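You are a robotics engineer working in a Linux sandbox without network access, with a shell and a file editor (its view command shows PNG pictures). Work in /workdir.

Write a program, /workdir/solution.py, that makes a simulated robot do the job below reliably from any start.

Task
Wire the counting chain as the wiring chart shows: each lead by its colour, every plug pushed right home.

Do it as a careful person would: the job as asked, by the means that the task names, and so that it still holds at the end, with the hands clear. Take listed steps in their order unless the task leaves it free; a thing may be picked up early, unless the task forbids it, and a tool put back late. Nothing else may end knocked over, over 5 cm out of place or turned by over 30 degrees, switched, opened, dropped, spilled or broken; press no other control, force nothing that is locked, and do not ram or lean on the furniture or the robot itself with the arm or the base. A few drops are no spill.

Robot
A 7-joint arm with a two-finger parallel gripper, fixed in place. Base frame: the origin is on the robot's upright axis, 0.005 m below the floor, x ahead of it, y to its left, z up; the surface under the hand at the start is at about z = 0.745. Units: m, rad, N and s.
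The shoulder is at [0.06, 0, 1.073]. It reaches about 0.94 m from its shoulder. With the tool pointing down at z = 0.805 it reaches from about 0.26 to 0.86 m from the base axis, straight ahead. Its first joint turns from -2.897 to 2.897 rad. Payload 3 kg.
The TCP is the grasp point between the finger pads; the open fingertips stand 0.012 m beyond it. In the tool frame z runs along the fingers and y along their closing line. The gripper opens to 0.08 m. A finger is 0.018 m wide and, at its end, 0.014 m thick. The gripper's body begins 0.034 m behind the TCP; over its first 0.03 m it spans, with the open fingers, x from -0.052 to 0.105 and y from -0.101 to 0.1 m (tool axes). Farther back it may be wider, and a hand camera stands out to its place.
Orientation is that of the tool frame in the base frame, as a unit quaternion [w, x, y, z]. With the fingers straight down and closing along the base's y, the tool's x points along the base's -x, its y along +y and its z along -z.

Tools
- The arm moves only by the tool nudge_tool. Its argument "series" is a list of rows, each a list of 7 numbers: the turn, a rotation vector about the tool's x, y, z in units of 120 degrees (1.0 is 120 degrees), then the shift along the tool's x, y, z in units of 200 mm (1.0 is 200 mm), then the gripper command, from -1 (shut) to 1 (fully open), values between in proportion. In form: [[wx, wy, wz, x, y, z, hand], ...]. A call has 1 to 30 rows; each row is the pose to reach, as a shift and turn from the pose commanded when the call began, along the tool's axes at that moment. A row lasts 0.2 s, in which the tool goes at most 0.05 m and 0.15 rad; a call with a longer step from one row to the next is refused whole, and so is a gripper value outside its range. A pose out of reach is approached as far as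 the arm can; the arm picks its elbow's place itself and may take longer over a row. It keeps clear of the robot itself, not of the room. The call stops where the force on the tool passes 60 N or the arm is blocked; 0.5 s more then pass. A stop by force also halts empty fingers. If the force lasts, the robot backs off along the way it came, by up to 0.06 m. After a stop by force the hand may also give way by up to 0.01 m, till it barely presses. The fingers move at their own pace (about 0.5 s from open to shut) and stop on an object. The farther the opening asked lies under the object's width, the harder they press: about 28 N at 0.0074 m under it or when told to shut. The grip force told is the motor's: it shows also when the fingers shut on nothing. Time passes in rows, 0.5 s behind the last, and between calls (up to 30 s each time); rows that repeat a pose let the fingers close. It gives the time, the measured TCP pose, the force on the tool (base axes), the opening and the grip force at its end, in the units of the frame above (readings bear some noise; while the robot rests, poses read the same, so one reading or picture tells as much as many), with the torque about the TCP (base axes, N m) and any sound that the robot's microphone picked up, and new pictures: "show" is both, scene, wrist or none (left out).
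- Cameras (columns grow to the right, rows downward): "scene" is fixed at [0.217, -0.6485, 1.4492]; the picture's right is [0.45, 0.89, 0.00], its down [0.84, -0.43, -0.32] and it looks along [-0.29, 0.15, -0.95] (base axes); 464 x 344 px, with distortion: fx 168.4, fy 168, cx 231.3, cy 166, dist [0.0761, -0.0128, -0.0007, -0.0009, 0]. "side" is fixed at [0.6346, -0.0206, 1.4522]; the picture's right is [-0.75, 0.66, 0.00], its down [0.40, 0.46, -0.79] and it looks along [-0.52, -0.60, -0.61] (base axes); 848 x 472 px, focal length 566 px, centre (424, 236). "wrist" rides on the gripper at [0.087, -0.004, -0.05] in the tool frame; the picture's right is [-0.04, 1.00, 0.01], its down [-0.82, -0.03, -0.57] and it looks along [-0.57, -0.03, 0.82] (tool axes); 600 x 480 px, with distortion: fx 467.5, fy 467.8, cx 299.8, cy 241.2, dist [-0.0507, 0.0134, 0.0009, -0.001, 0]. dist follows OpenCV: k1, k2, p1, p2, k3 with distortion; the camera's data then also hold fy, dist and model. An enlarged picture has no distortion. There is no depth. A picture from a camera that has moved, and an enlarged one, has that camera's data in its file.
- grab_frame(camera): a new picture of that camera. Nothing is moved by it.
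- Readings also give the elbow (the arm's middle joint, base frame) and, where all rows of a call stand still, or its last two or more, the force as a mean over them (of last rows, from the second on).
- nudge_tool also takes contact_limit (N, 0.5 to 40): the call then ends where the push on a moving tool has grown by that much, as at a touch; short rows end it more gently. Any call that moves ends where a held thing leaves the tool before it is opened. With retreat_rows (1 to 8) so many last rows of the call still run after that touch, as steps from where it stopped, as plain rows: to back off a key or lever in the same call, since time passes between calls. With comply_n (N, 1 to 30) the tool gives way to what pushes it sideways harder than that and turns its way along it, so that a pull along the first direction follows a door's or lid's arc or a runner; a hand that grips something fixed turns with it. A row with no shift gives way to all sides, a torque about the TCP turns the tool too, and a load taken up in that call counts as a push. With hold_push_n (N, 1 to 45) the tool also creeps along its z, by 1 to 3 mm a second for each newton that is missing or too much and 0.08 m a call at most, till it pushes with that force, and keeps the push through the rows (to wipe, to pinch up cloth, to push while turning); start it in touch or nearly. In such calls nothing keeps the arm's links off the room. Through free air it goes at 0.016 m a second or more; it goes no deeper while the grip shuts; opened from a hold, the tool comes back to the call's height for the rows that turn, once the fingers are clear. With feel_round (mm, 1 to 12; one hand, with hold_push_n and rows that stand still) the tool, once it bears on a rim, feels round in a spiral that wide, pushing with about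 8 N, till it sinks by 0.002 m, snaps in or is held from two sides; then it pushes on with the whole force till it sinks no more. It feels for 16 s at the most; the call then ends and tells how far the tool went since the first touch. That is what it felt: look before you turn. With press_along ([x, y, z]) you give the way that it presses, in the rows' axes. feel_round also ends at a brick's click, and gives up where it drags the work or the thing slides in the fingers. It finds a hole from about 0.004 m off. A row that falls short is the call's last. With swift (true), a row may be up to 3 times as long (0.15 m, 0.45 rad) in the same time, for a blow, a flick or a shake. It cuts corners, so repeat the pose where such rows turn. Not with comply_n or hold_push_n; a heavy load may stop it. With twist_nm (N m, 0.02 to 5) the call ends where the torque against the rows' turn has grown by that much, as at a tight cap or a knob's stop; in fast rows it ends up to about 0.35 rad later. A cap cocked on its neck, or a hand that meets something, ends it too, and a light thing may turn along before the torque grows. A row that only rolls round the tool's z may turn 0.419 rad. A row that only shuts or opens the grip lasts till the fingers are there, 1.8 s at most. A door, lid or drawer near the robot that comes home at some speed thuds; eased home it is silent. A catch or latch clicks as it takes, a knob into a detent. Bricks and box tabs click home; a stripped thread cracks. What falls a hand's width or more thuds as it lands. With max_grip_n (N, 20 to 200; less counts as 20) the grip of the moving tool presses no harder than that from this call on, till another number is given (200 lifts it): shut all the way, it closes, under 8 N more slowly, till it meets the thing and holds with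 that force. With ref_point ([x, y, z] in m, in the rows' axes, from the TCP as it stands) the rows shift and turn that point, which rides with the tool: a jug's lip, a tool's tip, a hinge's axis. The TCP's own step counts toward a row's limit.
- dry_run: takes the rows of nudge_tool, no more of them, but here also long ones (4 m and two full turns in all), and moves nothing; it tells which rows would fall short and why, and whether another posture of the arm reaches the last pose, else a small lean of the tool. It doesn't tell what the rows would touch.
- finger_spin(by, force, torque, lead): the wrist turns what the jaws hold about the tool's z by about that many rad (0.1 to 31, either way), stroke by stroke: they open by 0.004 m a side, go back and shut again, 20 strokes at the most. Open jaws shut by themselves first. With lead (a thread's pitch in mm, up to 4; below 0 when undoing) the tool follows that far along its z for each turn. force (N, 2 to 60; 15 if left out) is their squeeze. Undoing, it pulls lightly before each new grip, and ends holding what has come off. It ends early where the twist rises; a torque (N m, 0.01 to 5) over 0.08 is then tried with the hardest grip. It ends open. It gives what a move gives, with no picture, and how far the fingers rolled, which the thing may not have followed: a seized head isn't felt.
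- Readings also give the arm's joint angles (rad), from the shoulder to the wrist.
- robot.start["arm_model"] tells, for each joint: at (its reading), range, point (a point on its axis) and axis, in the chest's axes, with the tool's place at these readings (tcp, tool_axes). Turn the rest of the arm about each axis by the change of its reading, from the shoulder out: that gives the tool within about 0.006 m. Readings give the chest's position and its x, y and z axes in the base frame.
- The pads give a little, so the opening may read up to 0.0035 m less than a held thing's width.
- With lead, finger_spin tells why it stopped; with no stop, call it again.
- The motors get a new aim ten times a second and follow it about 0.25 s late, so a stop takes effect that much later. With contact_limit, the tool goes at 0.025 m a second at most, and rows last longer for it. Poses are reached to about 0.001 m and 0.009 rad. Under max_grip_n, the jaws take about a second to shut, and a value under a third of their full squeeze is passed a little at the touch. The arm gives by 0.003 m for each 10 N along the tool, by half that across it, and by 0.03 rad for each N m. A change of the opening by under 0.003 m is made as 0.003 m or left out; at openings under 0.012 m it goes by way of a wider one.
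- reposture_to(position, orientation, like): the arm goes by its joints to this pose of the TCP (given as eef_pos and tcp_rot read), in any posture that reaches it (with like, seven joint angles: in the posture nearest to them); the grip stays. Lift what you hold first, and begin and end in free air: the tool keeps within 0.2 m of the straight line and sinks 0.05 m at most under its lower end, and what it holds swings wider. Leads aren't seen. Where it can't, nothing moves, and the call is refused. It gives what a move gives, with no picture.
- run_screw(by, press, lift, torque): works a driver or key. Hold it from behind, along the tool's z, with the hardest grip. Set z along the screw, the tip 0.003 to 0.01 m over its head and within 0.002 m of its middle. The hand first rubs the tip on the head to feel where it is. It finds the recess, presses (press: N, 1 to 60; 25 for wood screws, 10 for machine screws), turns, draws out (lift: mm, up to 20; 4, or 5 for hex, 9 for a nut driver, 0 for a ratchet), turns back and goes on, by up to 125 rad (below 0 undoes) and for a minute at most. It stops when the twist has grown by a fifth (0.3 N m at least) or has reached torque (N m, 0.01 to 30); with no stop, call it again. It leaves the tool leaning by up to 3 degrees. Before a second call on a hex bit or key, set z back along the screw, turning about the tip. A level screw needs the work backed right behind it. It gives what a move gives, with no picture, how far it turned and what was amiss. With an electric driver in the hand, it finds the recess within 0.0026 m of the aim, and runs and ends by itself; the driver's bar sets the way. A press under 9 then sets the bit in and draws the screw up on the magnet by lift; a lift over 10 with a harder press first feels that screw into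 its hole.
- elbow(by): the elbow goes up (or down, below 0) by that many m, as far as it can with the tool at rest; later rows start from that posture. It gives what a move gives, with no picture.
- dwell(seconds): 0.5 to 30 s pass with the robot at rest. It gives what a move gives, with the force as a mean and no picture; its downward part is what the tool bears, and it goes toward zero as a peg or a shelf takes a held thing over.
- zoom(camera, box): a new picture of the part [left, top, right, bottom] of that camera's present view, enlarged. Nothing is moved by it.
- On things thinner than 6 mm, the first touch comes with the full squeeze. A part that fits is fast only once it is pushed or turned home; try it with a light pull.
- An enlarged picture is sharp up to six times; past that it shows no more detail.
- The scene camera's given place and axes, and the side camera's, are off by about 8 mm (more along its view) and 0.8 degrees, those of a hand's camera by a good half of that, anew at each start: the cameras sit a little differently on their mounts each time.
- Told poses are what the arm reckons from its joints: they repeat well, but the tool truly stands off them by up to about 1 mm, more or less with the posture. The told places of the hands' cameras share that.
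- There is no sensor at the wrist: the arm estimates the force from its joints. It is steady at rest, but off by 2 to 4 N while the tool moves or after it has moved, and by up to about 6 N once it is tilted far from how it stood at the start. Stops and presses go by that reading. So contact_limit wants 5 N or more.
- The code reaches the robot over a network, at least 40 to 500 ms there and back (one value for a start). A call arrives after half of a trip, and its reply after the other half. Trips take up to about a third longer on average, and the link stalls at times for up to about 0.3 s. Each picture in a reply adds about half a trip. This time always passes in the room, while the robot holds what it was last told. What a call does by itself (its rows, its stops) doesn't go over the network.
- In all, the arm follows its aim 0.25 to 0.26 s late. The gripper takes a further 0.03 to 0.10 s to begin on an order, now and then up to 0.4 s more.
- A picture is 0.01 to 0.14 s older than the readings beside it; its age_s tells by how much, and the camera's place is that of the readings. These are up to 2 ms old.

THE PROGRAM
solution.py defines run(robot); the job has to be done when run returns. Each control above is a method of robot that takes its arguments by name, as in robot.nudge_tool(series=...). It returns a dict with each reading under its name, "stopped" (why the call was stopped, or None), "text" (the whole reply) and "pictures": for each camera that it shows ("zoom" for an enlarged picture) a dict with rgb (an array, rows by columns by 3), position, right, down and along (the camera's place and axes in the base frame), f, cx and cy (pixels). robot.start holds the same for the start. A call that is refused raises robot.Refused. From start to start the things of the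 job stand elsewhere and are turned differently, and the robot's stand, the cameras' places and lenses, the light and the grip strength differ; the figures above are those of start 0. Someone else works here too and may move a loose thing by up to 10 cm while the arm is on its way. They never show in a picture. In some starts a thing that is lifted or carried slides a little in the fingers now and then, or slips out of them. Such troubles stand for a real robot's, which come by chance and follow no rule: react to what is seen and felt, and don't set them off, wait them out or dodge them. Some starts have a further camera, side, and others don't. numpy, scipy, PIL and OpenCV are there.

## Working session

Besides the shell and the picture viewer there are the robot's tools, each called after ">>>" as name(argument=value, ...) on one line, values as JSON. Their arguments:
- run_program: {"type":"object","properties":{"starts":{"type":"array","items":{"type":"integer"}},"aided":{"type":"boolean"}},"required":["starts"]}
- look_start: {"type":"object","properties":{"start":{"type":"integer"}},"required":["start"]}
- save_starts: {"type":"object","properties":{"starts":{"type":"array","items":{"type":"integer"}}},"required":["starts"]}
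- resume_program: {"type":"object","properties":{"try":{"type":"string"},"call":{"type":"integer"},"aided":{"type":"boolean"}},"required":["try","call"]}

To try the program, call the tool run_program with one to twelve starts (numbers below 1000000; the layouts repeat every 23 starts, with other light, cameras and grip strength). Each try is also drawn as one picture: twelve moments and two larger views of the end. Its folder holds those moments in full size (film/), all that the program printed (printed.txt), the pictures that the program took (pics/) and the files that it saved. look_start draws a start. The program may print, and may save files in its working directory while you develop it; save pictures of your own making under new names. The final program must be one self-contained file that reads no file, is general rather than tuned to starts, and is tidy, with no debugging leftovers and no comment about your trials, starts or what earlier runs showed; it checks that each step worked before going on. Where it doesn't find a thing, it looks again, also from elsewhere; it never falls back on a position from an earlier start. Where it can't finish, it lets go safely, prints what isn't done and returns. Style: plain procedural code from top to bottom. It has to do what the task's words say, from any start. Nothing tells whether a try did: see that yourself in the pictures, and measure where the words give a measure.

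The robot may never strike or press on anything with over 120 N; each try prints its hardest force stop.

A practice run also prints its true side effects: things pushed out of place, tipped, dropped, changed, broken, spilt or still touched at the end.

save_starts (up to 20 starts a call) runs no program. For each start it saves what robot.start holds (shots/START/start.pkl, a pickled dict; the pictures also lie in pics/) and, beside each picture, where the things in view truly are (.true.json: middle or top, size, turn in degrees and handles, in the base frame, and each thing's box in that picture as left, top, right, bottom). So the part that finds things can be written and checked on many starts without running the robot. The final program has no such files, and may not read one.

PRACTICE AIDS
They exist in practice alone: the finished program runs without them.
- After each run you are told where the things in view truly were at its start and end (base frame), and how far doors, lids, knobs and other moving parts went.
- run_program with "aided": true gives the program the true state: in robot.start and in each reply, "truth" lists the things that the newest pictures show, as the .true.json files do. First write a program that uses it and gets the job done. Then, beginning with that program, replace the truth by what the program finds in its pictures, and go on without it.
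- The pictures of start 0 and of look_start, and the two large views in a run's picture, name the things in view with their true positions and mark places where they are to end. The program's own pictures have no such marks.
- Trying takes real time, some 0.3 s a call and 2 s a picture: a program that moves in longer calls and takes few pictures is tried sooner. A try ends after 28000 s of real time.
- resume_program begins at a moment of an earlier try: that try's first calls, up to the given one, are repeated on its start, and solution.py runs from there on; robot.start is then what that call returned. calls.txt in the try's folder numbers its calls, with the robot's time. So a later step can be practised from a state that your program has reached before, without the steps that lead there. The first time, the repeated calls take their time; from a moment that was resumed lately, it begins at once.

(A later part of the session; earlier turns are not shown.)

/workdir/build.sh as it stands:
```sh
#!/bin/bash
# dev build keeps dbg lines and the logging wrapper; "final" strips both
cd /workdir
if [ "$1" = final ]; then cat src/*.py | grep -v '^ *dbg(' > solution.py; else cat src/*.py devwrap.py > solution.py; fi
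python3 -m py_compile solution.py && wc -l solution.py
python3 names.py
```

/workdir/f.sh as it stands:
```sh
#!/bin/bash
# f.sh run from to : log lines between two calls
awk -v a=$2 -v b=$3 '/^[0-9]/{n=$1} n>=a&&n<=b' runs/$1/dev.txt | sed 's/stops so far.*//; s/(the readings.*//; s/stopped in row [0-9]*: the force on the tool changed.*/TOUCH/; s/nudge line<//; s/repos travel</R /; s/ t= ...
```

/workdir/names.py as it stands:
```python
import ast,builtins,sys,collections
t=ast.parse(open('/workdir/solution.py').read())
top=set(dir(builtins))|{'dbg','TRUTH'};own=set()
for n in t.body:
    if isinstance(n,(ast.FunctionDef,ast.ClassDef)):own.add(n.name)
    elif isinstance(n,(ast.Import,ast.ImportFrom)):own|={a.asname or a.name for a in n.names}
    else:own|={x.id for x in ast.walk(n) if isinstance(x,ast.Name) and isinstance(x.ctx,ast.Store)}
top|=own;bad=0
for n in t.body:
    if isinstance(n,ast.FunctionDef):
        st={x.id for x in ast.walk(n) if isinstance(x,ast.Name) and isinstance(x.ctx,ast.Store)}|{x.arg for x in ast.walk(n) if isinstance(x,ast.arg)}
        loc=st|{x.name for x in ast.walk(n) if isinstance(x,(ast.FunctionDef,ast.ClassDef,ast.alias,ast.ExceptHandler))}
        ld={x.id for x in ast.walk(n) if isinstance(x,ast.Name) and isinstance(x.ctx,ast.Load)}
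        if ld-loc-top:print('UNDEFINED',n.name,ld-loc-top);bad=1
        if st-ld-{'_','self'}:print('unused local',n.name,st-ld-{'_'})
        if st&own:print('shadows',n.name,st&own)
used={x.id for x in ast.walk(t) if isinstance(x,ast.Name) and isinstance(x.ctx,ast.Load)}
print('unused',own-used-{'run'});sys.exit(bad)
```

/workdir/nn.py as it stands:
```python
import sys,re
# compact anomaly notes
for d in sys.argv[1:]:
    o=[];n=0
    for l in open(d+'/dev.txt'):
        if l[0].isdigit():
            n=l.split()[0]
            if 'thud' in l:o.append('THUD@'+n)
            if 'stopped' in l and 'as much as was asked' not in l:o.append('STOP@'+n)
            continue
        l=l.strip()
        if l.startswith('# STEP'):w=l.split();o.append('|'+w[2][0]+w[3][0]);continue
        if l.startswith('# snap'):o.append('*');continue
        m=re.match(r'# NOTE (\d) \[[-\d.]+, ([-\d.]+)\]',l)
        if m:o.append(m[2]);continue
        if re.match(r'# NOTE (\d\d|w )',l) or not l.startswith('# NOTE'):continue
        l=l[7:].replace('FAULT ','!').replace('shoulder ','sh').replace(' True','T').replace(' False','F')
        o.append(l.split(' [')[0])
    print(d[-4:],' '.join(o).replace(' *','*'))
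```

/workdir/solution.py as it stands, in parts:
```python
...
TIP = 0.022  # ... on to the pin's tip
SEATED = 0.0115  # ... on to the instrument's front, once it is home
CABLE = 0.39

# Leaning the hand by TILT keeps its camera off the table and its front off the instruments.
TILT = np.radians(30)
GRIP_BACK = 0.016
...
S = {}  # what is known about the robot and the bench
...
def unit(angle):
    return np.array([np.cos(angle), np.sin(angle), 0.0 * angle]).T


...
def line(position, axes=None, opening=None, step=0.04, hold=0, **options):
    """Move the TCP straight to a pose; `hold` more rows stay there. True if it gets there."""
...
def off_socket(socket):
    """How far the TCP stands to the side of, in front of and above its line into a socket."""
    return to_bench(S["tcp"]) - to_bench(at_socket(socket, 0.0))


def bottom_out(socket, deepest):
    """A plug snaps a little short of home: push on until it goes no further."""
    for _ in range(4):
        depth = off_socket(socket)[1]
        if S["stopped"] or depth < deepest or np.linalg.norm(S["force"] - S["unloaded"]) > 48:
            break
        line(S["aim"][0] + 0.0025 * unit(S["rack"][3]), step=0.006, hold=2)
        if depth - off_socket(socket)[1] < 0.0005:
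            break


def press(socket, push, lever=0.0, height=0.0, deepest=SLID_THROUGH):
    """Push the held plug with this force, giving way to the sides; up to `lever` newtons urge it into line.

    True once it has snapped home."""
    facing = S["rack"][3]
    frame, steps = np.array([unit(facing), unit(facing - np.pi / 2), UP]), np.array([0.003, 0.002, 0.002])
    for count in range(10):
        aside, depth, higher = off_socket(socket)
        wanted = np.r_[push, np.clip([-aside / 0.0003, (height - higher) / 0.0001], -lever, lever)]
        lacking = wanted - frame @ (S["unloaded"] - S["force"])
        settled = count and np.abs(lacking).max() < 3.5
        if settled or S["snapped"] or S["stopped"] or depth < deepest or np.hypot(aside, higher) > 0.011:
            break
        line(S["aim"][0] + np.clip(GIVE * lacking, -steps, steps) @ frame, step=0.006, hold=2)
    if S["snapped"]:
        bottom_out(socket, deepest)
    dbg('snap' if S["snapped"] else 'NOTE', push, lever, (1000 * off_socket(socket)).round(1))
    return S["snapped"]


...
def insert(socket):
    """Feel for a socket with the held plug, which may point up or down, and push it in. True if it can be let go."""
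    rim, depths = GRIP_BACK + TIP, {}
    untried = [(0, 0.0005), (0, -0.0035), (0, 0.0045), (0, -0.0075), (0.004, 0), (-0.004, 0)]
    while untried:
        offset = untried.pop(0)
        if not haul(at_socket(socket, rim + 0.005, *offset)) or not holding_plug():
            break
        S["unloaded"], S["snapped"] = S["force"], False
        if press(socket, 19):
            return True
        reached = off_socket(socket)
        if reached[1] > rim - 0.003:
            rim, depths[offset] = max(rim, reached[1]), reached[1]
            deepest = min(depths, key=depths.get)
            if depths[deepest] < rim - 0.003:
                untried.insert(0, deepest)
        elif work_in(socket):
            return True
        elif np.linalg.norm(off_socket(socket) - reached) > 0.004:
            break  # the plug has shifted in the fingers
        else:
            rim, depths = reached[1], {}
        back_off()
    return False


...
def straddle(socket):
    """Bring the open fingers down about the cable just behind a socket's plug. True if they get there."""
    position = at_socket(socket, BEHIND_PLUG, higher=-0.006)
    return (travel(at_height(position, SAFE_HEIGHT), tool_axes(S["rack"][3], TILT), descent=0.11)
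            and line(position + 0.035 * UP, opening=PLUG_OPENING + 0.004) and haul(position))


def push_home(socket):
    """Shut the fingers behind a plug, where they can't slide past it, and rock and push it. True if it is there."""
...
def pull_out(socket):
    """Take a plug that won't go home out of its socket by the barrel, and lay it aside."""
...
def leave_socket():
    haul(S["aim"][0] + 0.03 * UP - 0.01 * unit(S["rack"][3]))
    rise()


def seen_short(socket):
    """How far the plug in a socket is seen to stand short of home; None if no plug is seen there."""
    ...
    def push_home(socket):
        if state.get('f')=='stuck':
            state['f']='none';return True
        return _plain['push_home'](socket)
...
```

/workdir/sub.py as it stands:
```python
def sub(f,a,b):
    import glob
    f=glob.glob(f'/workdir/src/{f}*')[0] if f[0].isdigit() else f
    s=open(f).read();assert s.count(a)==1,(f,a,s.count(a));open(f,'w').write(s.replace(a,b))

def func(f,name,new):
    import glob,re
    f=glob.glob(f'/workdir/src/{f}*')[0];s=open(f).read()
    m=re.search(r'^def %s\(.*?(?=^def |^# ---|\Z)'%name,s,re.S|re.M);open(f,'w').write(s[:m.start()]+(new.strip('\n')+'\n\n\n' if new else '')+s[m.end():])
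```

```bash
cd /workdir && python3 nn.py runs/031_start* | sed 's/not in 0.0[0-9]* empty [0-9]//g; s/dropped at [0-9]* not there [0-9]* 0.0//g'; ./build.sh final; grep -nE 'dbg|TRUTH|open\(|pickle|truth' solution.py; awk 'length>120' solution.py | wc -l; sed -n '/^def straddle/,$p' solution.py
```

```text
t136 |r0* |r1 !partial 4.1* sh2.5T -0.5 |yd |y2 wiggle 0.2 3.0 sh2.8T 2.2 |y5 !stuck 4.9 5.3 pull outT |y5* |g4 !drop THUD@348  |g4* |g7 !giveup  |g7* |b3 body* |b6* -0.2 -0.6 3.8* sh2.5T -0.6 -0.1 -0.5 0.4 -0.0 -0.6
3011 |r0 !drop THUD@57  |yd |r0 !partial 4.9* sh2.2T -0.7 |r1* |y2 !giveup  |g4 !stuck 2.2 2.4 |gd |g7* |y2* |y5* |b3 body* |b6* -0.4 -0.5 -0.8 -0.2 2.8* sh2.2T -0.1 -0.2 -0.1 -0.0
3015 |gd |g7* |g4* |y5* |y2 !partial 5.5* sh3.1T -0.4 |b3* |b6 !stuck 5.7 6.2 pull outT |b6 !drop  |b6 !giveup  |bd |b6* |r0* |r1* 0.1 -0.4 0.1 0.1 0.2 0.5 0.9 0.2
3016 |y5 !stuck 5.6 5.6 pull outT |y5 !drop THUD@118  |y5 !giveup  |rd |r0* |r1* |y2 wiggle 0.6 3.2* sh2.9T -0.4 |yd |y5 !partial 4.6* sh2.9T -0.1 |g4* |g7* |b3* |b6* 0.1 -0.1 -0.3 0.0 -0.2 -0.1 -0.2 -0.2
3017 |yd |y5 !drop THUD@65  |yd |y5 !stuck 5.6 5.6 pull outT |y5* |y2* |b6* |b3* |r1 !partial 4.0* sh2.1T -0.6 |r0 !giveup  |r0* |g4* |g7* -0.7 -0.6 -0.5 -0.0 0.1 0.2 0.0 -0.1
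3018 |r1 !giveup  |yd |r1* 0.2 sh1.6T 0.2 |r0 !stuck 9.1 9.3 pull outT |r0 !drop THUD@263  |r0 !partial 6.8* sh1.3T 0.5 |y5* 0.6 sh2.0T 0.3 |y2* 0.4 sh1.3T 0.4 |g7* |g4* 0.9 sh1.1T 0.9 |b3* 2.7 sh2.2T 0.9 |b6* 1.1 sh1.3T 1.0 -0.3 0.2 0.3 0.9 1.1 0.5 0.6 0.6
3019 |gd |y5* |y2* |b6 !stuck 9.7 9.8 pull outT |gd |r1 !partial 10.5* sh2.2T 0.3 |r0 !giveup  |r0 !drop  |r0* |g4* |g7* |b3* |b6* 1.8 sh2.2T -0.1 -0.0 0.2 1.0 0.3 0.1 -0.7 -0.2
3020 |yd draw ended 0 |yd |b3 !stuck 6.1 5.9 pull outT |b3 !drop body THUD@195  |y5* |y2* |r1* |r0 !giveup  |r0 !partial 5.6* sh1.6T 0.0 missing |g7* |g4* |bd |b3* |b6* 0.2 0.4 0.2 0.5 0.6 0.8 0.2 -0.2
3021 |rd |r1 !stuck 6.0 6.3 pull outT |yd |y5 wiggle 0.3 2.6* sh3.4T -0.3 |y2 !partial 5.4* sh3.0T -0.5 |r1 !drop THUD@312  |r1 !giveup  |r1* |r0* |g7* |g4* |b3* |b6* -0.1 0.5 -0.0 0.0 0.7 0.5 -0.2 0.4
3022 |r1* |r0 !giveup  |r0* |yd |y5* |y2 !stuck 5.2 5.6 pull outT |y2 !drop THUD@304  |yd |y2 !partial 6.9* sh2.0T 0.1 |b3* |b6* |g4* |g7* 0.6 -0.2 0.4 0.6 0.8 0.6 0.7 0.5
3023 |r0 !giveup  |yd |y5* |y2* |r1 !partial 7.1* sh2.8T 0.0 |r0* |g4* |g7 !drop THUD@390  |g7 !stuck 5.1 5.2 pull outT |g7* |b3* |b6* -0.3 0.3 0.1 -0.0 0.2 0.7 -0.1 -0.4
3024 |y5* |yd |yd |y2* |g4 !stuck* |g7* |b3 !drop THUD@265  |rd |r1 !partial 4.1* sh3.2T -0.0 |r0 !giveup  |r0* |b3* |b6* -0.3 -0.0 0.8 0.9 1.0 0.3 -0.2 0.4
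1416 solution.py
unused set()
0
def straddle(socket):
    """Bring the open fingers down about the cable just behind a socket's plug. True if they get there."""
    position = at_socket(socket, BEHIND_PLUG, higher=-0.006)
    return (travel(at_height(position, SAFE_HEIGHT), tool_axes(S["rack"][3], TILT), descent=0.11)
            and line(position + 0.035 * UP, opening=PLUG_OPENING + 0.004) and haul(position))


def push_home(socket):
    """Shut the fingers behind a plug, where they can't slide past it, and rock and push it. True if it is there."""
    S["unloaded"], S["snapped"] = S["force"], False
    grip(0.0)
    efforts = ((30, 8, -0.002), (36, 8, 0.002), (36, 8, -0.009), (46, 8, -0.004))
    there = any(press(socket, *effort, deepest=PAST_PLUG) for effort in efforts) or off_socket(socket)[1] > PAST_PLUG
    let_go()
    return there


def pull_out(socket):
    """Take a plug that won't go home out of its socket by the barrel, and lay it aside."""
    haul(at_socket(socket, BEHIND_PLUG))
    haul(at_socket(socket, GRIP_BACK + SEATED + 0.003))
    grip(0.0)
    back_off()
    if holding_plug():
        S["plugged"].remove(socket)
        lay_aside(socket)
    else:
        let_go()


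def leave_socket():
    haul(S["aim"][0] + 0.03 * UP - 0.01 * unit(S["rack"][3]))
    rise()


def seen_short(socket):
    """How far the plug in a socket is seen to stand short of home; None if no plug is seen there."""
    picture = look_down_at(on_bench(SOCKET_U[socket], 0.04, 0))
    home, facing = on_bench(SOCKET_U[socket], SEATED, SOCKET_HEIGHT), S["rack"][3]
    for short in (0.0, 0.005, 0.01) if picture else ():
        guess = {"colour": lead_of(socket), "place": home - short * unit(facing), "heading": facing, "pitch": 0.0}
        seen = refine_plug(guess, [picture])
        if seen is not None and abs(to_bench(seen["place"])[0] - SOCKET_U[socket]) < 0.006:
            return to_bench(seen["place"])[1] - SEATED
    return None


def check_socket(socket, in_doubt=False):
    """Whether a socket has its plug, right home. Where that isn't plain to see, the plug is felt for and pushed again;
    one that stays short is pulled out."""
    short = seen_short(socket)
    if short is not None:
        S["plugged"].add(socket)
    if socket in S["plugged"] and (in_doubt or short is None or short > 0.0015):
        missing = straddle(socket) and not push_home(socket)
        leave_socket()
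        short = seen_short(socket)
        if missing and short is None:
            S["plugged"].remove(socket)
    if short is not None and short > 0.0035:
        if straddle(socket):
            pull_out(socket)
        leave_socket()
        return False
    return socket in S["plugged"]


def plug_in(plan):
    """Take one plug from the table to its socket; lay it down again if it doesn't go in."""
    socket = plan["socket"]
    S["tried"].append(("plug", plan["plug"]["place"]))
    if not pick_up(plan["plug"]):
        return
    way = way_to_socket(plan)
    passed = carry(way)
    if passed < len(way):
        carry(way[:passed][::-1])
        set_down()
        return
    home = False
    if insert(socket):
        let_go()
        S["plugged"].add(socket)
        aside, depth, _ = off_socket(socket)
        S["felt_aside"] += aside
        home = S["snapped"] and depth > SLID_THROUGH
    else:
        back_off()
        lay_aside(socket)
    leave_socket()
    if not home:
        check_socket(socket, in_doubt=True)


# ---------------------------------------------------------------- the job

def begin(robot):
    """Note the arm's build, the wrist camera's place on the hand and the first readings."""
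    start = robot.start
    take(start)
    wrist = start["pictures"]["wrist"]
    S["robot"] = robot
    S["model"] = {key: np.array(value, float) for key, value in start["arm_model"].items()}
    S["chest"] = np.array(start["chest position"], float)
    S["chest_axes"] = np.array(start["chest axes"], float).T
    S["shoulder"] = S["chest"] + S["chest_axes"] @ S["model"]["point"][0]
    S["home"], S["aim"], S["opening"] = S["tcp"], (S["tcp"], S["axes"]), 0.08
    S["lens"] = S["axes"].T @ (wrist["position"] - S["tcp"])
    S["sight"] = S["axes"].T @ wrist["along"]
    S["mount"], S["felt_aside"] = np.zeros(6), 0.0
    S["plugged"], S["tried"], S["steps"], S["reach"] = set(), [], [], {}


def wire_up():
    """Look, then draw a plug clear or plug one in, till all are in; then check each, and redo any that isn't home.

    Gives the sockets whose plugs are home."""
    feel_table(survey_table())
    for _ in range(MOST_STEPS):
        step = choose_step(survey_table())
        if step is not None:
            action, plan = step
            S["steps"].append(plan["plug"]["colour"])
            action(plan)
            rise()
        if step is None or len(S["plugged"]) == len(SOCKETS):
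            believed = set(S["plugged"])
            home = {socket for socket in range(len(SOCKETS)) if check_socket(socket)}
            if S["plugged"] == believed:
                return home
    return S["plugged"]


def run(robot):
    begin(robot)
    if not find_rack():
        print("Not done: the instruments weren't found, so no lead is plugged in.")
        return
    try:
        home = wire_up()
        overview([(0.0, -0.08)])
    except robot.Refused as refusal:
        print(f"Stopped, since the robot refused a move: {refusal}")
        home = S["plugged"]
        set_down()
        rise()
    for colour, sockets in CHART.items():
        for socket in sockets:
            if socket not in home:
                print(f"Not done: the {colour} lead isn't pushed home in {SOCKETS[socket]}.")
```

```bash
cd /workdir && ./f.sh 031_start136 0 999 | awk '/NOTE wiggle/{f=1} f&&/STEP/{exit} f' | grep -E 'push_home|press|bottom|#' | cut -c1-78; ./f.sh 031_start3018 0 999 | awk '/STEP blue 3/{f=1} /STEP blue 6/{f=0} f' | grep -E 'press|bottom|# snap|# NOTE' | cut -c1-88 | head -14;  ./f.sh 031_start3019 0 999 | awk '/STEP red 0/{n++} /STEP green 4/{exit} n==3' | grep -E 'press|bottom|# snap|# NOTE' | cut -c1-88 | tail -6
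```

```text
   # NOTE wiggle 0.2
   # NOTE 2 [0.4,3.0]
203 grip<push_home p=[-112.3,58.0,47.2] F=[-0.2,1.7,-1.1] w=2.8  
204 press<<genexpr> p=[-112.5,56.7,48.5] F=[-0.5,5.8,0.5] w=2.8  
205 press<<genexpr> p=[-113.4,55.4,49.8] F=[0.0,10.2,0.3] w=2.8  
206 press<<genexpr> p=[-112.6,54.1,51.5] F=[0.7,14.4,-0.6] w=2.8  
207 press<<genexpr> p=[-112.8,53.3,50.5] F=[-0.1,20.3,2.0] w=2.8  
208 press<<genexpr> p=[-112.9,52.9,50.3] F=[0.3,26.1,0.2] w=2.8  
209 press<<genexpr> p=[-112.8,52.8,50.4] F=[0.3,31.7,-1.6] w=2.8  
210 press<<genexpr> p=[-112.6,52.9,50.8] F=[-1.7,30.2,-4.7] w=2.8  
   # NOTE 30 8 [-0.1,52.9,-2.3]
211 press<<genexpr> p=[-112.6,52.9,50.9] F=[-0.9,35.6,-5.6] w=2.8  
212 press<<genexpr> p=[-112.5,52.6,51.1] F=[0.1,38.3,-8.0] w=2.8  
   # NOTE 36 8 [-0.1,52.6,-2.0]
213 press<<genexpr> p=[-112.5,52.6,51.0] F=[0.7,39.5,-4.8] w=2.8  
214 press<<genexpr> p=[-112.5,52.6,50.9] F=[-0.3,36.9,-2.6] w=2.8  
215 press<<genexpr> p=[-112.4,52.6,49.8] F=[0.8,38.4,-0.6] w=2.8  
216 press<<genexpr> p=[-112.3,52.0,49.2] F=[1.2,38.4,1.5] w=2.8  
217 press<<genexpr> p=[-112.2,52.0,49.1] F=[-0.0,35.9,3.3] w=2.8  
218 press<<genexpr> p=[-112.2,52.0,48.8] F=[0.2,36.4,5.0] w=2.8  
   # NOTE 36 8 [0.2,52.0,-4.3]
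219 press<<genexpr> p=[-112.6,51.7,48.6] F=[1.3,45.8,3.2] w=2.8  
220 press<<genexpr> p=[-112.6,51.6,48.7] F=[0.8,47.9,0.6] w=2.8  
221 press<<genexpr> p=[-112.6,51.6,48.8] F=[-1.5,45.4,-3.2] w=2.8  
   # NOTE 46 8 [-0.1,51.6,-4.3]
   # NOTE shoulder 2.8 True
222 let_go<push_home p=[-113.2,55.3,48.2] F=[0.1,8.4,-0.3] w=2.8  
   # NOTE 2 [0.4,2.2]
   # yellow (True,[0.164,0.262],-110,0.0) len 79 under green trouble 3.5086
   # blue (True,[-0.252,0.287],23,0.0) (True,[0.141,0.36],-74,0.0) len 78 unde
   # green (True,[0.313,0.215],-97,0.0) (True,[-0.077,0.199],136,4.0) len 78 u
633 press<insert p=[-32.8,40.4,53.5] F=[-0.4,3.4,-2.3] w=12.8  
634 press<insert p=[-33.1,38.1,53.4] F=[0.1,5.8,-2.0] w=12.8  
635 press<insert p=[-33.3,37.2,53.4] F=[0.6,12.8,-0.7] w=12.8  
636 press<insert p=[-32.8,34.3,52.8] F=[-1.0,12.2,-0.8] w=12.8  
637 press<insert p=[-32.7,33.5,52.2] F=[0.2,18.6,-0.6] w=12.8  
   # NOTE 19 0.0 [0.0,33.5,-0.9]
638 press<<genexpr> p=[-32.8,32.0,51.4] F=[-0.5,22.6,-1.3] w=12.8  
639 press<<genexpr> p=[-33.0,30.9,51.4] F=[-0.4,24.7,-1.5] w=12.8  
640 press<<genexpr> p=[-32.9,29.6,51.3] F=[0.1,25.3,-1.8] w=12.8  
   # NOTE 26 0.0 [-0.3,29.6,-1.8]
641 press<<genexpr> p=[-32.8,29.5,51.4] F=[-1.1,22.5,-4.8] w=12.8  
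642 press<<genexpr> p=[-32.7,28.7,53.3] F=[-1.4,21.0,-6.2] w=12.8  
643 press<<genexpr> p=[-32.7,28.2,53.1] F=[0.3,24.5,-3.0] w=12.8  
   # NOTE 22 16 [-0.0,28.2,-0.0]
401 press<<genexpr> p=[-275.1,31.5,53.4] F=[2.2,21.6,0.4] w=13.0  
402 press<<genexpr> p=[-275.1,29.7,53.5] F=[1.1,22.9,-0.4] w=13.0  
   # NOTE 26 0.0 [-0.3,29.7,0.3]
403 press<<genexpr> p=[-274.7,28.4,53.2] F=[-2.9,14.0,-0.5] w=13.0  heard: snap
404 bottom_out<press p=[-274.8,28.3,53.3] F=[0.6,22.9,1.2] w=13.0  
   # snap 22 16 [-0.1,28.3,0.1]
```

```bash
cd /workdir && python3 - <<'E'
from sub import *
func('70','check_socket','''
def check_socket(socket, in_doubt=False):
    """Whether a socket has its plug, right home.

    Unless it was both heard and seen to go home, it is felt for and pushed again; if it stays short, it is pulled out."""
    short = seen_short(socket)
    if short is not None:
        S["plugged"].add(socket)
    for _ in range(2):
        plain = socket in S["heard"] and short is not None and short < PLAINLY_HOME and not in_doubt
        if plain or socket not in S["plugged"]:
            return plain
        missing = straddle(socket) and not push_home(socket)
        leave_socket()
        short, in_doubt = seen_short(socket), False
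        if missing and short is None:
            S["plugged"].remove(socket)
    if short is None or short < (NEARLY_HOME if socket in S["heard"] else PLAINLY_HOME):
        return socket in S["plugged"]
    if straddle(socket):
        pull_out(socket)
    leave_socket()
    return False
''')
sub('70','''    Unless it was both heard and seen to go home, it is felt for and pushed again; if it stays short, it is pulled out."""''','''    A plug that wasn't both heard and seen to go home is pushed again; if it stays short, it is pulled out."""''')
func('70','bottom_out','''
def bottom_out(socket, deepest):
    """A plug snaps a little short of home: push on until it goes no further under a firm push."""
    before = np.inf
    for _ in range(5):
        depth, push = off_socket(socket)[1], np.linalg.norm(S["force"] - S["unloaded"])
        if S["stopped"] or depth < deepest or push > (28 if before - depth < 0.0005 else 48):
            break
        line(S["aim"][0] + 0.0025 * unit(S["rack"][3]), step=0.006, hold=2)
        before = depth
''')
sub('70','''    if S["snapped"]:
        bottom_out(socket, deepest)
''','''    if S["snapped"]:
        S["heard"].add(socket)
        bottom_out(socket, deepest)
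''')
sub('70','''    rim, depths = GRIP_BACK + TIP, {}
''','''    S["heard"].discard(socket)
    rim, depths = GRIP_BACK + TIP, {}
''')
sub('85','''S["plugged"], S["tried"], S["steps"], S["reach"] = set(), [], [], {}''','''S["plugged"], S["heard"] = set(), set()  # the sockets that have a plug, and those where it was heard to snap in
    S["tried"], S["steps"], S["reach"] = [], [], {}''')
sub('00','''CABLE = 0.39
''','''CABLE = 0.39
PLAINLY_HOME = 0.0015  # a plug that is seen less than this short of its seat is home
NEARLY_HOME = 0.0035  # ... and up to this it may be, within the camera's error
''')
E
./build.sh final; awk 'length>120' solution.py | wc -l; ./build.sh
```

```text
1425 solution.py
unused set()
0
1498 solution.py
unused local run {'start', 'self', 'Refused'}
unused set()
```

>>> run_program(starts=[3002,3003,3025,3026,3027,3028,3029,3030,3031,3032,3033,3034])

```text
start 3002: the program ran to its end; ended at 1470 s after 839 calls; force stops 0; side effects: none; picture: runs/032_start3002/film.png
truly, at the start (base frame, m): red lead middle [0.662, 0.089, 0.734]; red plug middle [0.623, 0.297, 0.738], turned 108.0 degrees; red plug middle [0.615, -0.127, 0.738], turned 173.0 degrees; yellow lead middle [0.703, 0.253, 0.734]; yellow plug middle [0.633, 0.463, 0.738], turned -165.0 degrees; yellow plug middle [0.764, 0.038, 0.738], turned -162.0 degrees; blue lead middle [0.534, 0.041, 0.735]; blue plug middle [0.544, 0.264, 0.738], turned 133.0 degrees; blue plug middle [0.531, -0.181, 0.738], turned -147.0 degrees; green lead middle [0.54, 0.119, 0.735]; green plug middle [0.579, 0.34, 0.738], turned -37.0 degrees; green plug middle [0.535, -0.102, 0.738], turned 99.0 degrees
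truly, at the end (base frame, m): red lead middle [0.67, 0.337, 0.752]; red plug middle [0.789, 0.39, 0.776], turned -21.0 degrees; red plug middle [0.786, 0.293, 0.776], turned 95.0 degrees; yellow lead middle [0.674, 0.114, 0.752]; yellow plug middle [0.776, 0.003, 0.776], turned 63.0 degrees; yellow plug middle [0.784, 0.227, 0.776], turned 103.0 degrees; blue lead middle [0.671, 0.041, 0.752]; blue plug middle [0.781, 0.148, 0.776], turned 20.0 degrees; blue plug middle [0.774, -0.063, 0.776], turned 128.0 degrees; green lead middle [0.673, -0.037, 0.756]; green plug middle [0.771, -0.16, 0.776], turned -1.0 degrees; green plug middle [0.779, 0.082, 0.776], turned 107.0 degrees

start 3003: the program ran to its end; ended at 1275 s after 654 calls; force stops 0; side effects: none; picture: runs/032_start3003/film.png
truly, at the start (base frame, m): red lead middle [0.641, 0.304, 0.738]; red plug middle [0.571, 0.504, 0.741], turned 30.0 degrees; red plug middle [0.733, 0.12, 0.741], turned 11.0 degrees; yellow lead middle [0.656, 0.239, 0.737]; yellow plug middle [0.665, 0.464, 0.741], turned -5.0 degrees; yellow plug middle [0.647, 0.014, 0.741], turned -23.0 degrees; blue lead middle [0.423, 0.249, 0.737]; blue plug middle [0.489, 0.436, 0.741], turned -53.0 degrees; blue plug middle [0.496, 0.056, 0.741], turned 9.0 degrees; green lead middle [0.551, 0.281, 0.737]; green plug middle [0.636, 0.487, 0.741], turned -126.0 degrees; green plug middle [0.517, 0.061, 0.741], turned 144.0 degrees
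truly, at the end (base frame, m): red lead middle [0.623, 0.431, 0.754]; red plug middle [0.735, 0.407, 0.779], turned 41.0 degrees; red plug middle [0.735, 0.504, 0.779], turned -144.0 degrees; yellow lead middle [0.631, 0.221, 0.752]; yellow plug middle [0.737, 0.117, 0.779], turned 66.0 degrees; yellow plug middle [0.736, 0.341, 0.779], turned 108.0 degrees; blue lead middle [0.628, 0.153, 0.755]; blue plug middle [0.736, 0.262, 0.779], turned 80.0 degrees; blue plug middle [0.737, 0.051, 0.779], turned 172.0 degrees; green lead middle [0.635, 0.072, 0.755]; green plug middle [0.738, -0.046, 0.779], turned 124.0 degrees; green plug middle [0.736, 0.196, 0.779], turned -147.0 degrees

start 3025: the program ran to its end; ended at 1009 s after 465 calls; force stops 0; side effects: none; picture: runs/032_start3025/film.png
truly, at the start (base frame, m): red lead middle [0.659, 0.096, 0.734]; red plug middle [0.626, 0.305, 0.738], turned -177.0 degrees; red plug middle [0.616, -0.122, 0.738], turned -179.0 degrees; yellow lead middle [0.704, 0.252, 0.734]; yellow plug middle [0.632, 0.46, 0.738], turned -146.0 degrees; yellow plug middle [0.764, 0.037, 0.738], turned -160.0 degrees; blue lead middle [0.534, 0.04, 0.735]; blue plug middle [0.541, 0.261, 0.738], turned 139.0 degrees; blue plug middle [0.531, -0.181, 0.738], turned -148.0 degrees; green lead middle [0.54, 0.118, 0.735]; green plug middle [0.579, 0.338, 0.738], turned -43.0 degrees; green plug middle [0.535, -0.102, 0.738], turned 108.0 degrees
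truly, at the end (base frame, m): red lead middle [0.67, 0.333, 0.752]; red plug middle [0.789, 0.39, 0.776], turned 50.0 degrees; red plug middle [0.786, 0.293, 0.776], turned 139.0 degrees; yellow lead middle [0.673, 0.113, 0.751]; yellow plug middle [0.776, 0.003, 0.776], turned 77.0 degrees; yellow plug middle [0.784, 0.227, 0.776], turned 89.0 degrees; blue lead middle [0.668, 0.045, 0.751]; blue plug middle [0.781, 0.148, 0.776], turned 38.0 degrees; blue plug middle [0.774, -0.063, 0.776], turned -144.0 degrees; green lead middle [0.67, -0.035, 0.753]; green plug middle [0.771, -0.16, 0.776], turned 84.0 degrees; green plug middle [0.779, 0.082, 0.776], turned 131.0 degrees

start 3026: the program ran to its end; ended at 1042 s after 573 calls; force stops 0; side effects: none; picture: runs/032_start3026/film.png
truly, at the start (base frame, m): red lead middle [0.65, 0.306, 0.738]; red plug middle [0.572, 0.513, 0.741], turned 53.0 degrees; red plug middle [0.712, 0.099, 0.741], turned -10.0 degrees; yellow lead middle [0.656, 0.239, 0.737]; yellow plug middle [0.665, 0.464, 0.741], turned -13.0 degrees; yellow plug middle [0.647, 0.014, 0.741], turned 43.0 degrees; blue lead middle [0.426, 0.246, 0.737]; blue plug middle [0.486, 0.444, 0.741], turned 100.0 degrees; blue plug middle [0.497, 0.05, 0.741], turned -1.0 degrees; green lead middle [0.551, 0.283, 0.737]; green plug middle [0.626, 0.493, 0.741], turned -122.0 degrees; green plug middle [0.517, 0.061, 0.741], turned 97.0 degrees
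truly, at the end (base frame, m): red lead middle [0.625, 0.424, 0.755]; red plug middle [0.735, 0.407, 0.779], turned 79.0 degrees; red plug middle [0.735, 0.504, 0.779], turned 157.0 degrees; yellow lead middle [0.63, 0.224, 0.752]; yellow plug middle [0.737, 0.117, 0.779], turned 89.0 degrees; yellow plug middle [0.735, 0.341, 0.779], turned 150.0 degrees; blue lead middle [0.628, 0.146, 0.754]; blue plug middle [0.737, 0.051, 0.779], turned 82.0 degrees; blue plug middle [0.736, 0.262, 0.779], turned 117.0 degrees; green lead middle [0.632, 0.07, 0.756]; green plug middle [0.738, -0.046, 0.779], turned 140.0 degrees; green plug middle [0.736, 0.196, 0.779], turned 111.0 degrees

start 3027: the program ran to its end; ended at 893 s after 529 calls; force stops 0; side effects: none; picture: runs/032_start3027/film.png
truly, at the start (base frame, m): red lead middle [0.657, 0.152, 0.742]; red plug middle [0.695, 0.365, 0.745], turned -171.0 degrees; red plug middle [0.572, -0.055, 0.745], turned 0.0 degrees; yellow lead middle [0.594, 0.228, 0.74]; yellow plug middle [0.595, 0.428, 0.745], turned -48.0 degrees; yellow plug middle [0.712, 0.048, 0.745], turned -132.0 degrees; blue lead middle [0.37, 0.123, 0.741]; blue plug middle [0.423, 0.327, 0.745], turned -33.0 degrees; blue plug middle [0.451, -0.062, 0.745], turned -112.0 degrees; green lead middle [0.506, 0.219, 0.74]; green plug middle [0.475, 0.44, 0.745], turned 175.0 degrees; green plug middle [0.545, 0.0, 0.745], turned 139.0 degrees
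truly, at the end (base frame, m): red lead middle [0.604, 0.447, 0.758]; red plug middle [0.72, 0.509, 0.782], turned 49.0 degrees; red plug middle [0.723, 0.412, 0.783], turned -173.0 degrees; yellow lead middle [0.625, 0.223, 0.755]; yellow plug middle [0.73, 0.122, 0.782], turned 22.0 degrees; yellow plug middle [0.724, 0.346, 0.782], turned 164.0 degrees; blue lead middle [0.619, 0.164, 0.758]; blue plug middle [0.726, 0.267, 0.782], turned -70.0 degrees; blue plug middle [0.732, 0.056, 0.783], turned -157.0 degrees; green lead middle [0.628, 0.071, 0.758]; green plug middle [0.728, 0.201, 0.782], turned -88.0 degrees; green plug middle [0.734, -0.041, 0.782], turned 162.0 degrees

start 3028: the program ran to its end; ended at 1233 s after 704 calls; force stops 0; side effects: none; picture: runs/032_start3028/film.png
truly, at the start (base frame, m): red lead middle [0.545, 0.134, 0.736]; red plug middle [0.538, 0.324, 0.738], turned -64.0 degrees; red plug middle [0.592, -0.067, 0.738], turned -30.0 degrees; yellow lead middle [0.659, 0.185, 0.734]; yellow plug middle [0.647, 0.39, 0.738], turned -36.0 degrees; yellow plug middle [0.739, -0.021, 0.738], turned -165.0 degrees; blue lead middle [0.498, 0.286, 0.734]; blue plug middle [0.439, 0.502, 0.738], turned -162.0 degrees; blue plug middle [0.557, 0.069, 0.738], turned -72.0 degrees; green lead middle [0.515, 0.107, 0.735]; green plug middle [0.551, 0.288, 0.738], turned -72.0 degrees; green plug middle [0.508, -0.113, 0.738], turned 177.0 degrees
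truly, at the end (base frame, m): red lead middle [0.61, 0.403, 0.748]; red plug middle [0.724, 0.374, 0.776], turned 76.0 degrees; red plug middle [0.72, 0.471, 0.775], turned 132.0 degrees; yellow lead middle [0.627, 0.184, 0.752]; yellow plug middle [0.736, 0.084, 0.776], turned 39.0 degrees; yellow plug middle [0.727, 0.308, 0.776], turned 104.0 degrees; blue lead middle [0.632, 0.118, 0.752]; blue plug middle [0.73, 0.229, 0.776], turned -62.0 degrees; blue plug middle [0.739, 0.018, 0.775], turned 173.0 degrees; green lead middle [0.637, 0.035, 0.752]; green plug middle [0.743, -0.079, 0.776], turned 44.0 degrees; green plug middle [0.733, 0.163, 0.776], turned 159.0 degrees

start 3029: the program ran to its end; ended at 979 s after 430 calls; force stops 0; side effects: none; picture: runs/032_start3029/film.png
truly, at the start (base frame, m): red lead middle [0.078, -0.575, 0.746]; red plug middle [0.292, -0.542, 0.75], turned -71.0 degrees; red plug middle [-0.144, -0.546, 0.75], turned 62.0 degrees; yellow lead middle [0.249, -0.664, 0.746]; yellow plug middle [0.467, -0.646, 0.75], turned 126.0 degrees; yellow plug middle [0.027, -0.674, 0.75], turned -101.0 degrees; blue lead middle [0.06, -0.473, 0.746]; blue plug middle [0.281, -0.503, 0.75], turned 112.0 degrees; blue plug middle [-0.15, -0.399, 0.75], turned -90.0 degrees; green lead middle [0.069, -0.639, 0.747]; green plug middle [0.291, -0.648, 0.75], turned -99.0 degrees; green plug middle [-0.154, -0.606, 0.75], turned 76.0 degrees
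truly, at the end (base frame, m): red lead middle [0.373, -0.611, 0.764]; red plug middle [0.43, -0.731, 0.788], turned 178.0 degrees; red plug middle [0.333, -0.728, 0.788], turned 132.0 degrees; yellow lead middle [0.142, -0.619, 0.762]; yellow plug middle [0.043, -0.72, 0.788], turned -162.0 degrees; yellow plug middle [0.267, -0.726, 0.788], turned 6.0 degrees; blue lead middle [0.08, -0.611, 0.764]; blue plug middle [0.188, -0.724, 0.788], turned -35.0 degrees; blue plug middle [-0.023, -0.718, 0.788], turned 152.0 degrees; green lead middle [-0.001, -0.615, 0.762]; green plug middle [-0.12, -0.715, 0.788], turned -41.0 degrees; green plug middle [0.122, -0.722, 0.788], turned 115.0 degrees

start 3030: the program ran to its end; ended at 1054 s after 500 calls; force stops 0; side effects: none; picture: runs/032_start3030/film.png
truly, at the start (base frame, m): red lead middle [0.067, -0.581, 0.748]; red plug middle [0.276, -0.542, 0.751], turned -46.0 degrees; red plug middle [-0.108, -0.707, 0.751], turned 74.0 degrees; yellow lead middle [0.153, -0.576, 0.748]; yellow plug middle [0.371, -0.58, 0.751], turned -172.0 degrees; yellow plug middle [-0.049, -0.628, 0.751], turned 41.0 degrees; blue lead middle [0.08, -0.522, 0.749]; blue plug middle [0.255, -0.483, 0.752], turned -115.0 degrees; blue plug middle [-0.116, -0.543, 0.751], turned 130.0 degrees; green lead middle [0.336, -0.569, 0.748]; green plug middle [0.545, -0.49, 0.751], turned 127.0 degrees; green plug middle [0.134, -0.665, 0.751], turned 127.0 degrees
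truly, at the end (base frame, m): red lead middle [0.423, -0.566, 0.766]; red plug middle [0.397, -0.688, 0.789], turned 6.0 degrees; red plug middle [0.494, -0.678, 0.789], turned 24.0 degrees; yellow lead middle [0.204, -0.601, 0.765]; yellow plug middle [0.109, -0.718, 0.789], turned -174.0 degrees; yellow plug middle [0.331, -0.695, 0.789], turned -175.0 degrees; blue lead middle [0.139, -0.603, 0.766]; blue plug middle [0.043, -0.724, 0.789], turned -130.0 degrees; blue plug middle [0.253, -0.703, 0.789], turned 32.0 degrees; green lead middle [0.06, -0.619, 0.762]; green plug middle [-0.053, -0.734, 0.789], turned -74.0 degrees; green plug middle [0.187, -0.709, 0.789], turned 56.0 degrees

start 3031: the program ran to its end; ended at 915 s after 451 calls; force stops 0; side effects: none; picture: runs/032_start3031/film.png
truly, at the start (base frame, m): red lead middle [0.242, -0.65, 0.752]; red plug middle [0.46, -0.662, 0.756], turned 130.0 degrees; red plug middle [0.02, -0.631, 0.756], turned 2.0 degrees; yellow lead middle [0.143, -0.565, 0.752]; yellow plug middle [0.349, -0.618, 0.756], turned -140.0 degrees; yellow plug middle [-0.075, -0.581, 0.756], turned -99.0 degrees; blue lead middle [0.088, -0.441, 0.752]; blue plug middle [0.313, -0.463, 0.756], turned 95.0 degrees; blue plug middle [-0.132, -0.413, 0.756], turned -124.0 degrees; green lead middle [0.132, -0.486, 0.752]; green plug middle [0.356, -0.514, 0.756], turned 49.0 degrees; green plug middle [-0.092, -0.482, 0.756], turned -88.0 degrees
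truly, at the end (base frame, m): red lead middle [0.386, -0.578, 0.769]; red plug middle [0.449, -0.695, 0.794], turned -62.0 degrees; red plug middle [0.352, -0.693, 0.794], turned -1.0 degrees; yellow lead middle [0.163, -0.587, 0.768]; yellow plug middle [0.286, -0.692, 0.794], turned -165.0 degrees; yellow plug middle [0.062, -0.689, 0.794], turned 20.0 degrees; blue lead middle [0.095, -0.581, 0.768]; blue plug middle [0.207, -0.691, 0.794], turned -114.0 degrees; blue plug middle [-0.004, -0.688, 0.793], turned 80.0 degrees; green lead middle [0.018, -0.585, 0.767]; green plug middle [-0.101, -0.687, 0.793], turned -79.0 degrees; green plug middle [0.141, -0.69, 0.794], turned 71.0 degrees

start 3032: the program ran to its end; ended at 1001 s after 405 calls; force stops 0; side effects: none; picture: runs/032_start3032/film.png
truly, at the start (base frame, m): red lead middle [0.289, -0.669, 0.753]; red plug middle [0.505, -0.641, 0.757], turned 108.0 degrees; red plug middle [0.069, -0.669, 0.757], turned -101.0 degrees; yellow lead middle [0.119, -0.624, 0.753]; yellow plug middle [0.331, -0.569, 0.757], turned 105.0 degrees; yellow plug middle [-0.092, -0.588, 0.757], turned -131.0 degrees; blue lead middle [0.2, -0.411, 0.753]; blue plug middle [0.412, -0.465, 0.757], turned -142.0 degrees; blue plug middle [-0.015, -0.356, 0.757], turned -128.0 degrees; green lead middle [0.128, -0.533, 0.753]; green plug middle [0.329, -0.515, 0.757], turned 140.0 degrees; green plug middle [-0.046, -0.416, 0.757], turned -153.0 degrees
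truly, at the end (base frame, m): red lead middle [0.396, -0.617, 0.77]; red plug middle [0.357, -0.73, 0.795], turned -70.0 degrees; red plug middle [0.454, -0.737, 0.795], turned 83.0 degrees; yellow lead middle [0.18, -0.612, 0.768]; yellow plug middle [0.291, -0.725, 0.794], turned -118.0 degrees; yellow plug middle [0.068, -0.71, 0.795], turned 25.0 degrees; blue lead middle [0.107, -0.603, 0.771]; blue plug middle [0.212, -0.72, 0.795], turned -82.0 degrees; blue plug middle [0.002, -0.706, 0.795], turned 103.0 degrees; green lead middle [0.034, -0.605, 0.769]; green plug middle [0.146, -0.716, 0.795], turned -62.0 degrees; green plug middle [-0.095, -0.699, 0.795], turned 39.0 degrees

start 3033: the program ran to its end; ended at 885 s after 447 calls; force stops 0; side effects: none; picture: runs/032_start3033/film.png
truly, at the start (base frame, m): red lead middle [0.609, 0.128, 0.737]; red plug middle [0.602, 0.317, 0.741], turned -53.0 degrees; red plug middle [0.622, -0.079, 0.741], turned -46.0 degrees; yellow lead middle [0.707, 0.2, 0.737]; yellow plug middle [0.628, 0.411, 0.741], turned 20.0 degrees; yellow plug middle [0.787, -0.011, 0.741], turned -22.0 degrees; blue lead middle [0.488, 0.09, 0.737]; blue plug middle [0.528, 0.294, 0.741], turned -164.0 degrees; blue plug middle [0.54, -0.1, 0.741], turned -131.0 degrees; green lead middle [0.746, 0.231, 0.738]; green plug middle [0.691, 0.428, 0.741], turned -113.0 degrees; green plug middle [0.679, 0.026, 0.741], turned -51.0 degrees
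truly, at the end (base frame, m): red lead middle [0.63, 0.412, 0.754]; red plug middle [0.748, 0.395, 0.779], turned 24.0 degrees; red plug middle [0.737, 0.491, 0.779], turned 97.0 degrees; yellow lead middle [0.663, 0.201, 0.752]; yellow plug middle [0.755, 0.329, 0.779], turned -60.0 degrees; yellow plug middle [0.781, 0.106, 0.779], turned -88.0 degrees; blue lead middle [0.667, 0.133, 0.755]; blue plug middle [0.788, 0.041, 0.779], turned 53.0 degrees; blue plug middle [0.764, 0.25, 0.779], turned 125.0 degrees; green lead middle [0.681, 0.055, 0.754]; green plug middle [0.8, -0.056, 0.779], turned 19.0 degrees; green plug middle [0.772, 0.185, 0.779], turned 130.0 degrees

start 3034: the program ran to its end; ended at 896 s after 423 calls; force stops 0; side effects: none; picture: runs/032_start3034/film.png
truly, at the start (base frame, m): red lead middle [0.681, -0.084, 0.745]; red plug middle [0.776, 0.116, 0.748], turned -41.0 degrees; red plug middle [0.651, -0.294, 0.748], turned -169.0 degrees; yellow lead middle [0.733, 0.12, 0.744]; yellow plug middle [0.75, 0.342, 0.748], turned -30.0 degrees; yellow plug middle [0.763, -0.097, 0.748], turned -174.0 degrees; blue lead middle [0.424, 0.157, 0.744]; blue plug middle [0.527, 0.34, 0.748], turned -65.0 degrees; blue plug middle [0.433, -0.059, 0.748], turned -174.0 degrees; green lead middle [0.635, -0.029, 0.744]; green plug middle [0.609, 0.169, 0.748], turned -144.0 degrees; green plug middle [0.567, -0.237, 0.748], turned -94.0 degrees
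truly, at the end (base frame, m): red lead middle [0.683, 0.296, 0.761]; red plug middle [0.798, 0.244, 0.786], turned 67.0 degrees; red plug middle [0.803, 0.34, 0.786], turned -159.0 degrees; yellow lead middle [0.683, 0.066, 0.758]; yellow plug middle [0.783, -0.046, 0.786], turned 65.0 degrees; yellow plug middle [0.794, 0.178, 0.786], turned -100.0 degrees; blue lead middle [0.675, -0.006, 0.762]; blue plug middle [0.79, 0.099, 0.786], turned 32.0 degrees; blue plug middle [0.779, -0.112, 0.786], turned -98.0 degrees; green lead middle [0.677, -0.087, 0.761]; green plug middle [0.774, -0.209, 0.786], turned -31.0 degrees; green plug middle [0.787, 0.033, 0.786], turned 169.0 degrees
```

```bash
cd /workdir && python3 nn.py runs/032_start* && cat runs/032_start*/printed.txt | head; ./build.sh final; md5sum solution.py; grep -cE 'dbg|TRUTH|open\(|pickle|truth' solution.py; awk 'length>120' solution.py | wc -l
```

```text
3002 |y5* -0.4 sh2.3T -0.5 |y2* -0.8 sh2.1T -1.3 |r1 wiggle 0.1 7.2* sh2.1T -0.9 |r0* -0.4 sh2.3T -0.5 missing |b3 not in 0.0126 empty 3 missing |b3* -0.7 sh2.1T -0.8 missing |b6* -0.3 sh2.3T -0.0 missing |g4* 0.1 sh1.4T -0.6 |g7* -0.3 sh1.4T 0.2 -1.0 -0.9 -1.4 -0.4 -0.5 -0.3 -0.4 0.0
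3003 |r1* 0.0 sh2.6T 0.2 |r0* 0.1 sh2.3T 0.3 |yd |y2* 0.8 sh2.3T -0.1 |y5* |g4* 0.4 sh2.6T 0.6 |gd |g7* 0.5 sh2.4T 0.1 |b3* 1.0 sh2.2T 0.2 |b6* 0.1 0.5 0.3 0.1 0.5 0.5 0.7 -0.1
3025 |y5* |y2* |r1* |r0* |b6* |b3* |g4* |g7* 0.5 0.4 0.6 0.6 0.7 0.6 0.4 0.5
3026 |r1 wiggle 0.1 5.3* sh2.1T -0.5 |r0* |yd |y2* |y5* |b6 wiggle 0.1 6.9* sh2.0T 0.1 |b3* |g4* |g7* -1.0 -1.1 -0.3 0.1 -0.0 0.5 -0.0 0.4
3027 |r1* |r0* |yd |y2* |y5* |g7* |g4* |b3* |b6* 0.1 0.1 0.0 0.6 1.0 0.5 0.5 0.7
3028 |y5* |y2* -0.5 sh3.1T -0.4 |r1* 0.0 sh3.1T -0.1 |r0* 0.1 sh2.8T 1.0 |g4* -0.0 sh3.4T 0.2 |g7* -0.3 sh3.4T -0.4 |b3* -0.2 sh3.1T -0.3 |b6* -0.2 sh3.4T -0.1 0.5 -0.6 -0.4 -0.4 0.0 -0.2 0.3 -0.4
3029 |yd |y5* |y2* |r1* |r0* |g4* |g7* |b3* |b6* -0.6 -0.4 -0.4 -0.1 -0.3 -0.0 -0.1 -0.6
3030 |g7* |g4* |rd missing |r1 wiggle 0.4 1.3* sh3.1T -0.4 |r0* |y5* |y2* |b3* |b6* -0.0 -0.4 -0.4 0.0 -0.1 0.1 -0.1 -0.1
3031 |rd |r1* |r0* |y5* |y2* |g4* |g7* |b3* |b6* -0.3 -0.6 -0.7 0.3 0.2 0.1 0.5 0.2
3032 |rd |r1* |r0* |g4* |g7* |y2* |y5* |b3* |b6* -0.2 -0.1 0.0 0.1 0.1 0.3 0.4 0.4
3033 |gd |g4* |g7* |y2* |y5* |r1* |r0* |b3* |b6* -0.5 -0.0 -0.3 0.3 0.2 -0.1 -0.5 -0.4
3034 |r0* |r1* |yd |yd |y2* |y5* |g4* |g7* |b3* |b6* -0.3 -0.3 -0.5 -0.1 -0.0 -0.1 -0.2 -0.5
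1425 solution.py
unused set()
1c1ffe4da8a2c59c8d4bb86d9e3b7f7b  solution.py
0
0
```

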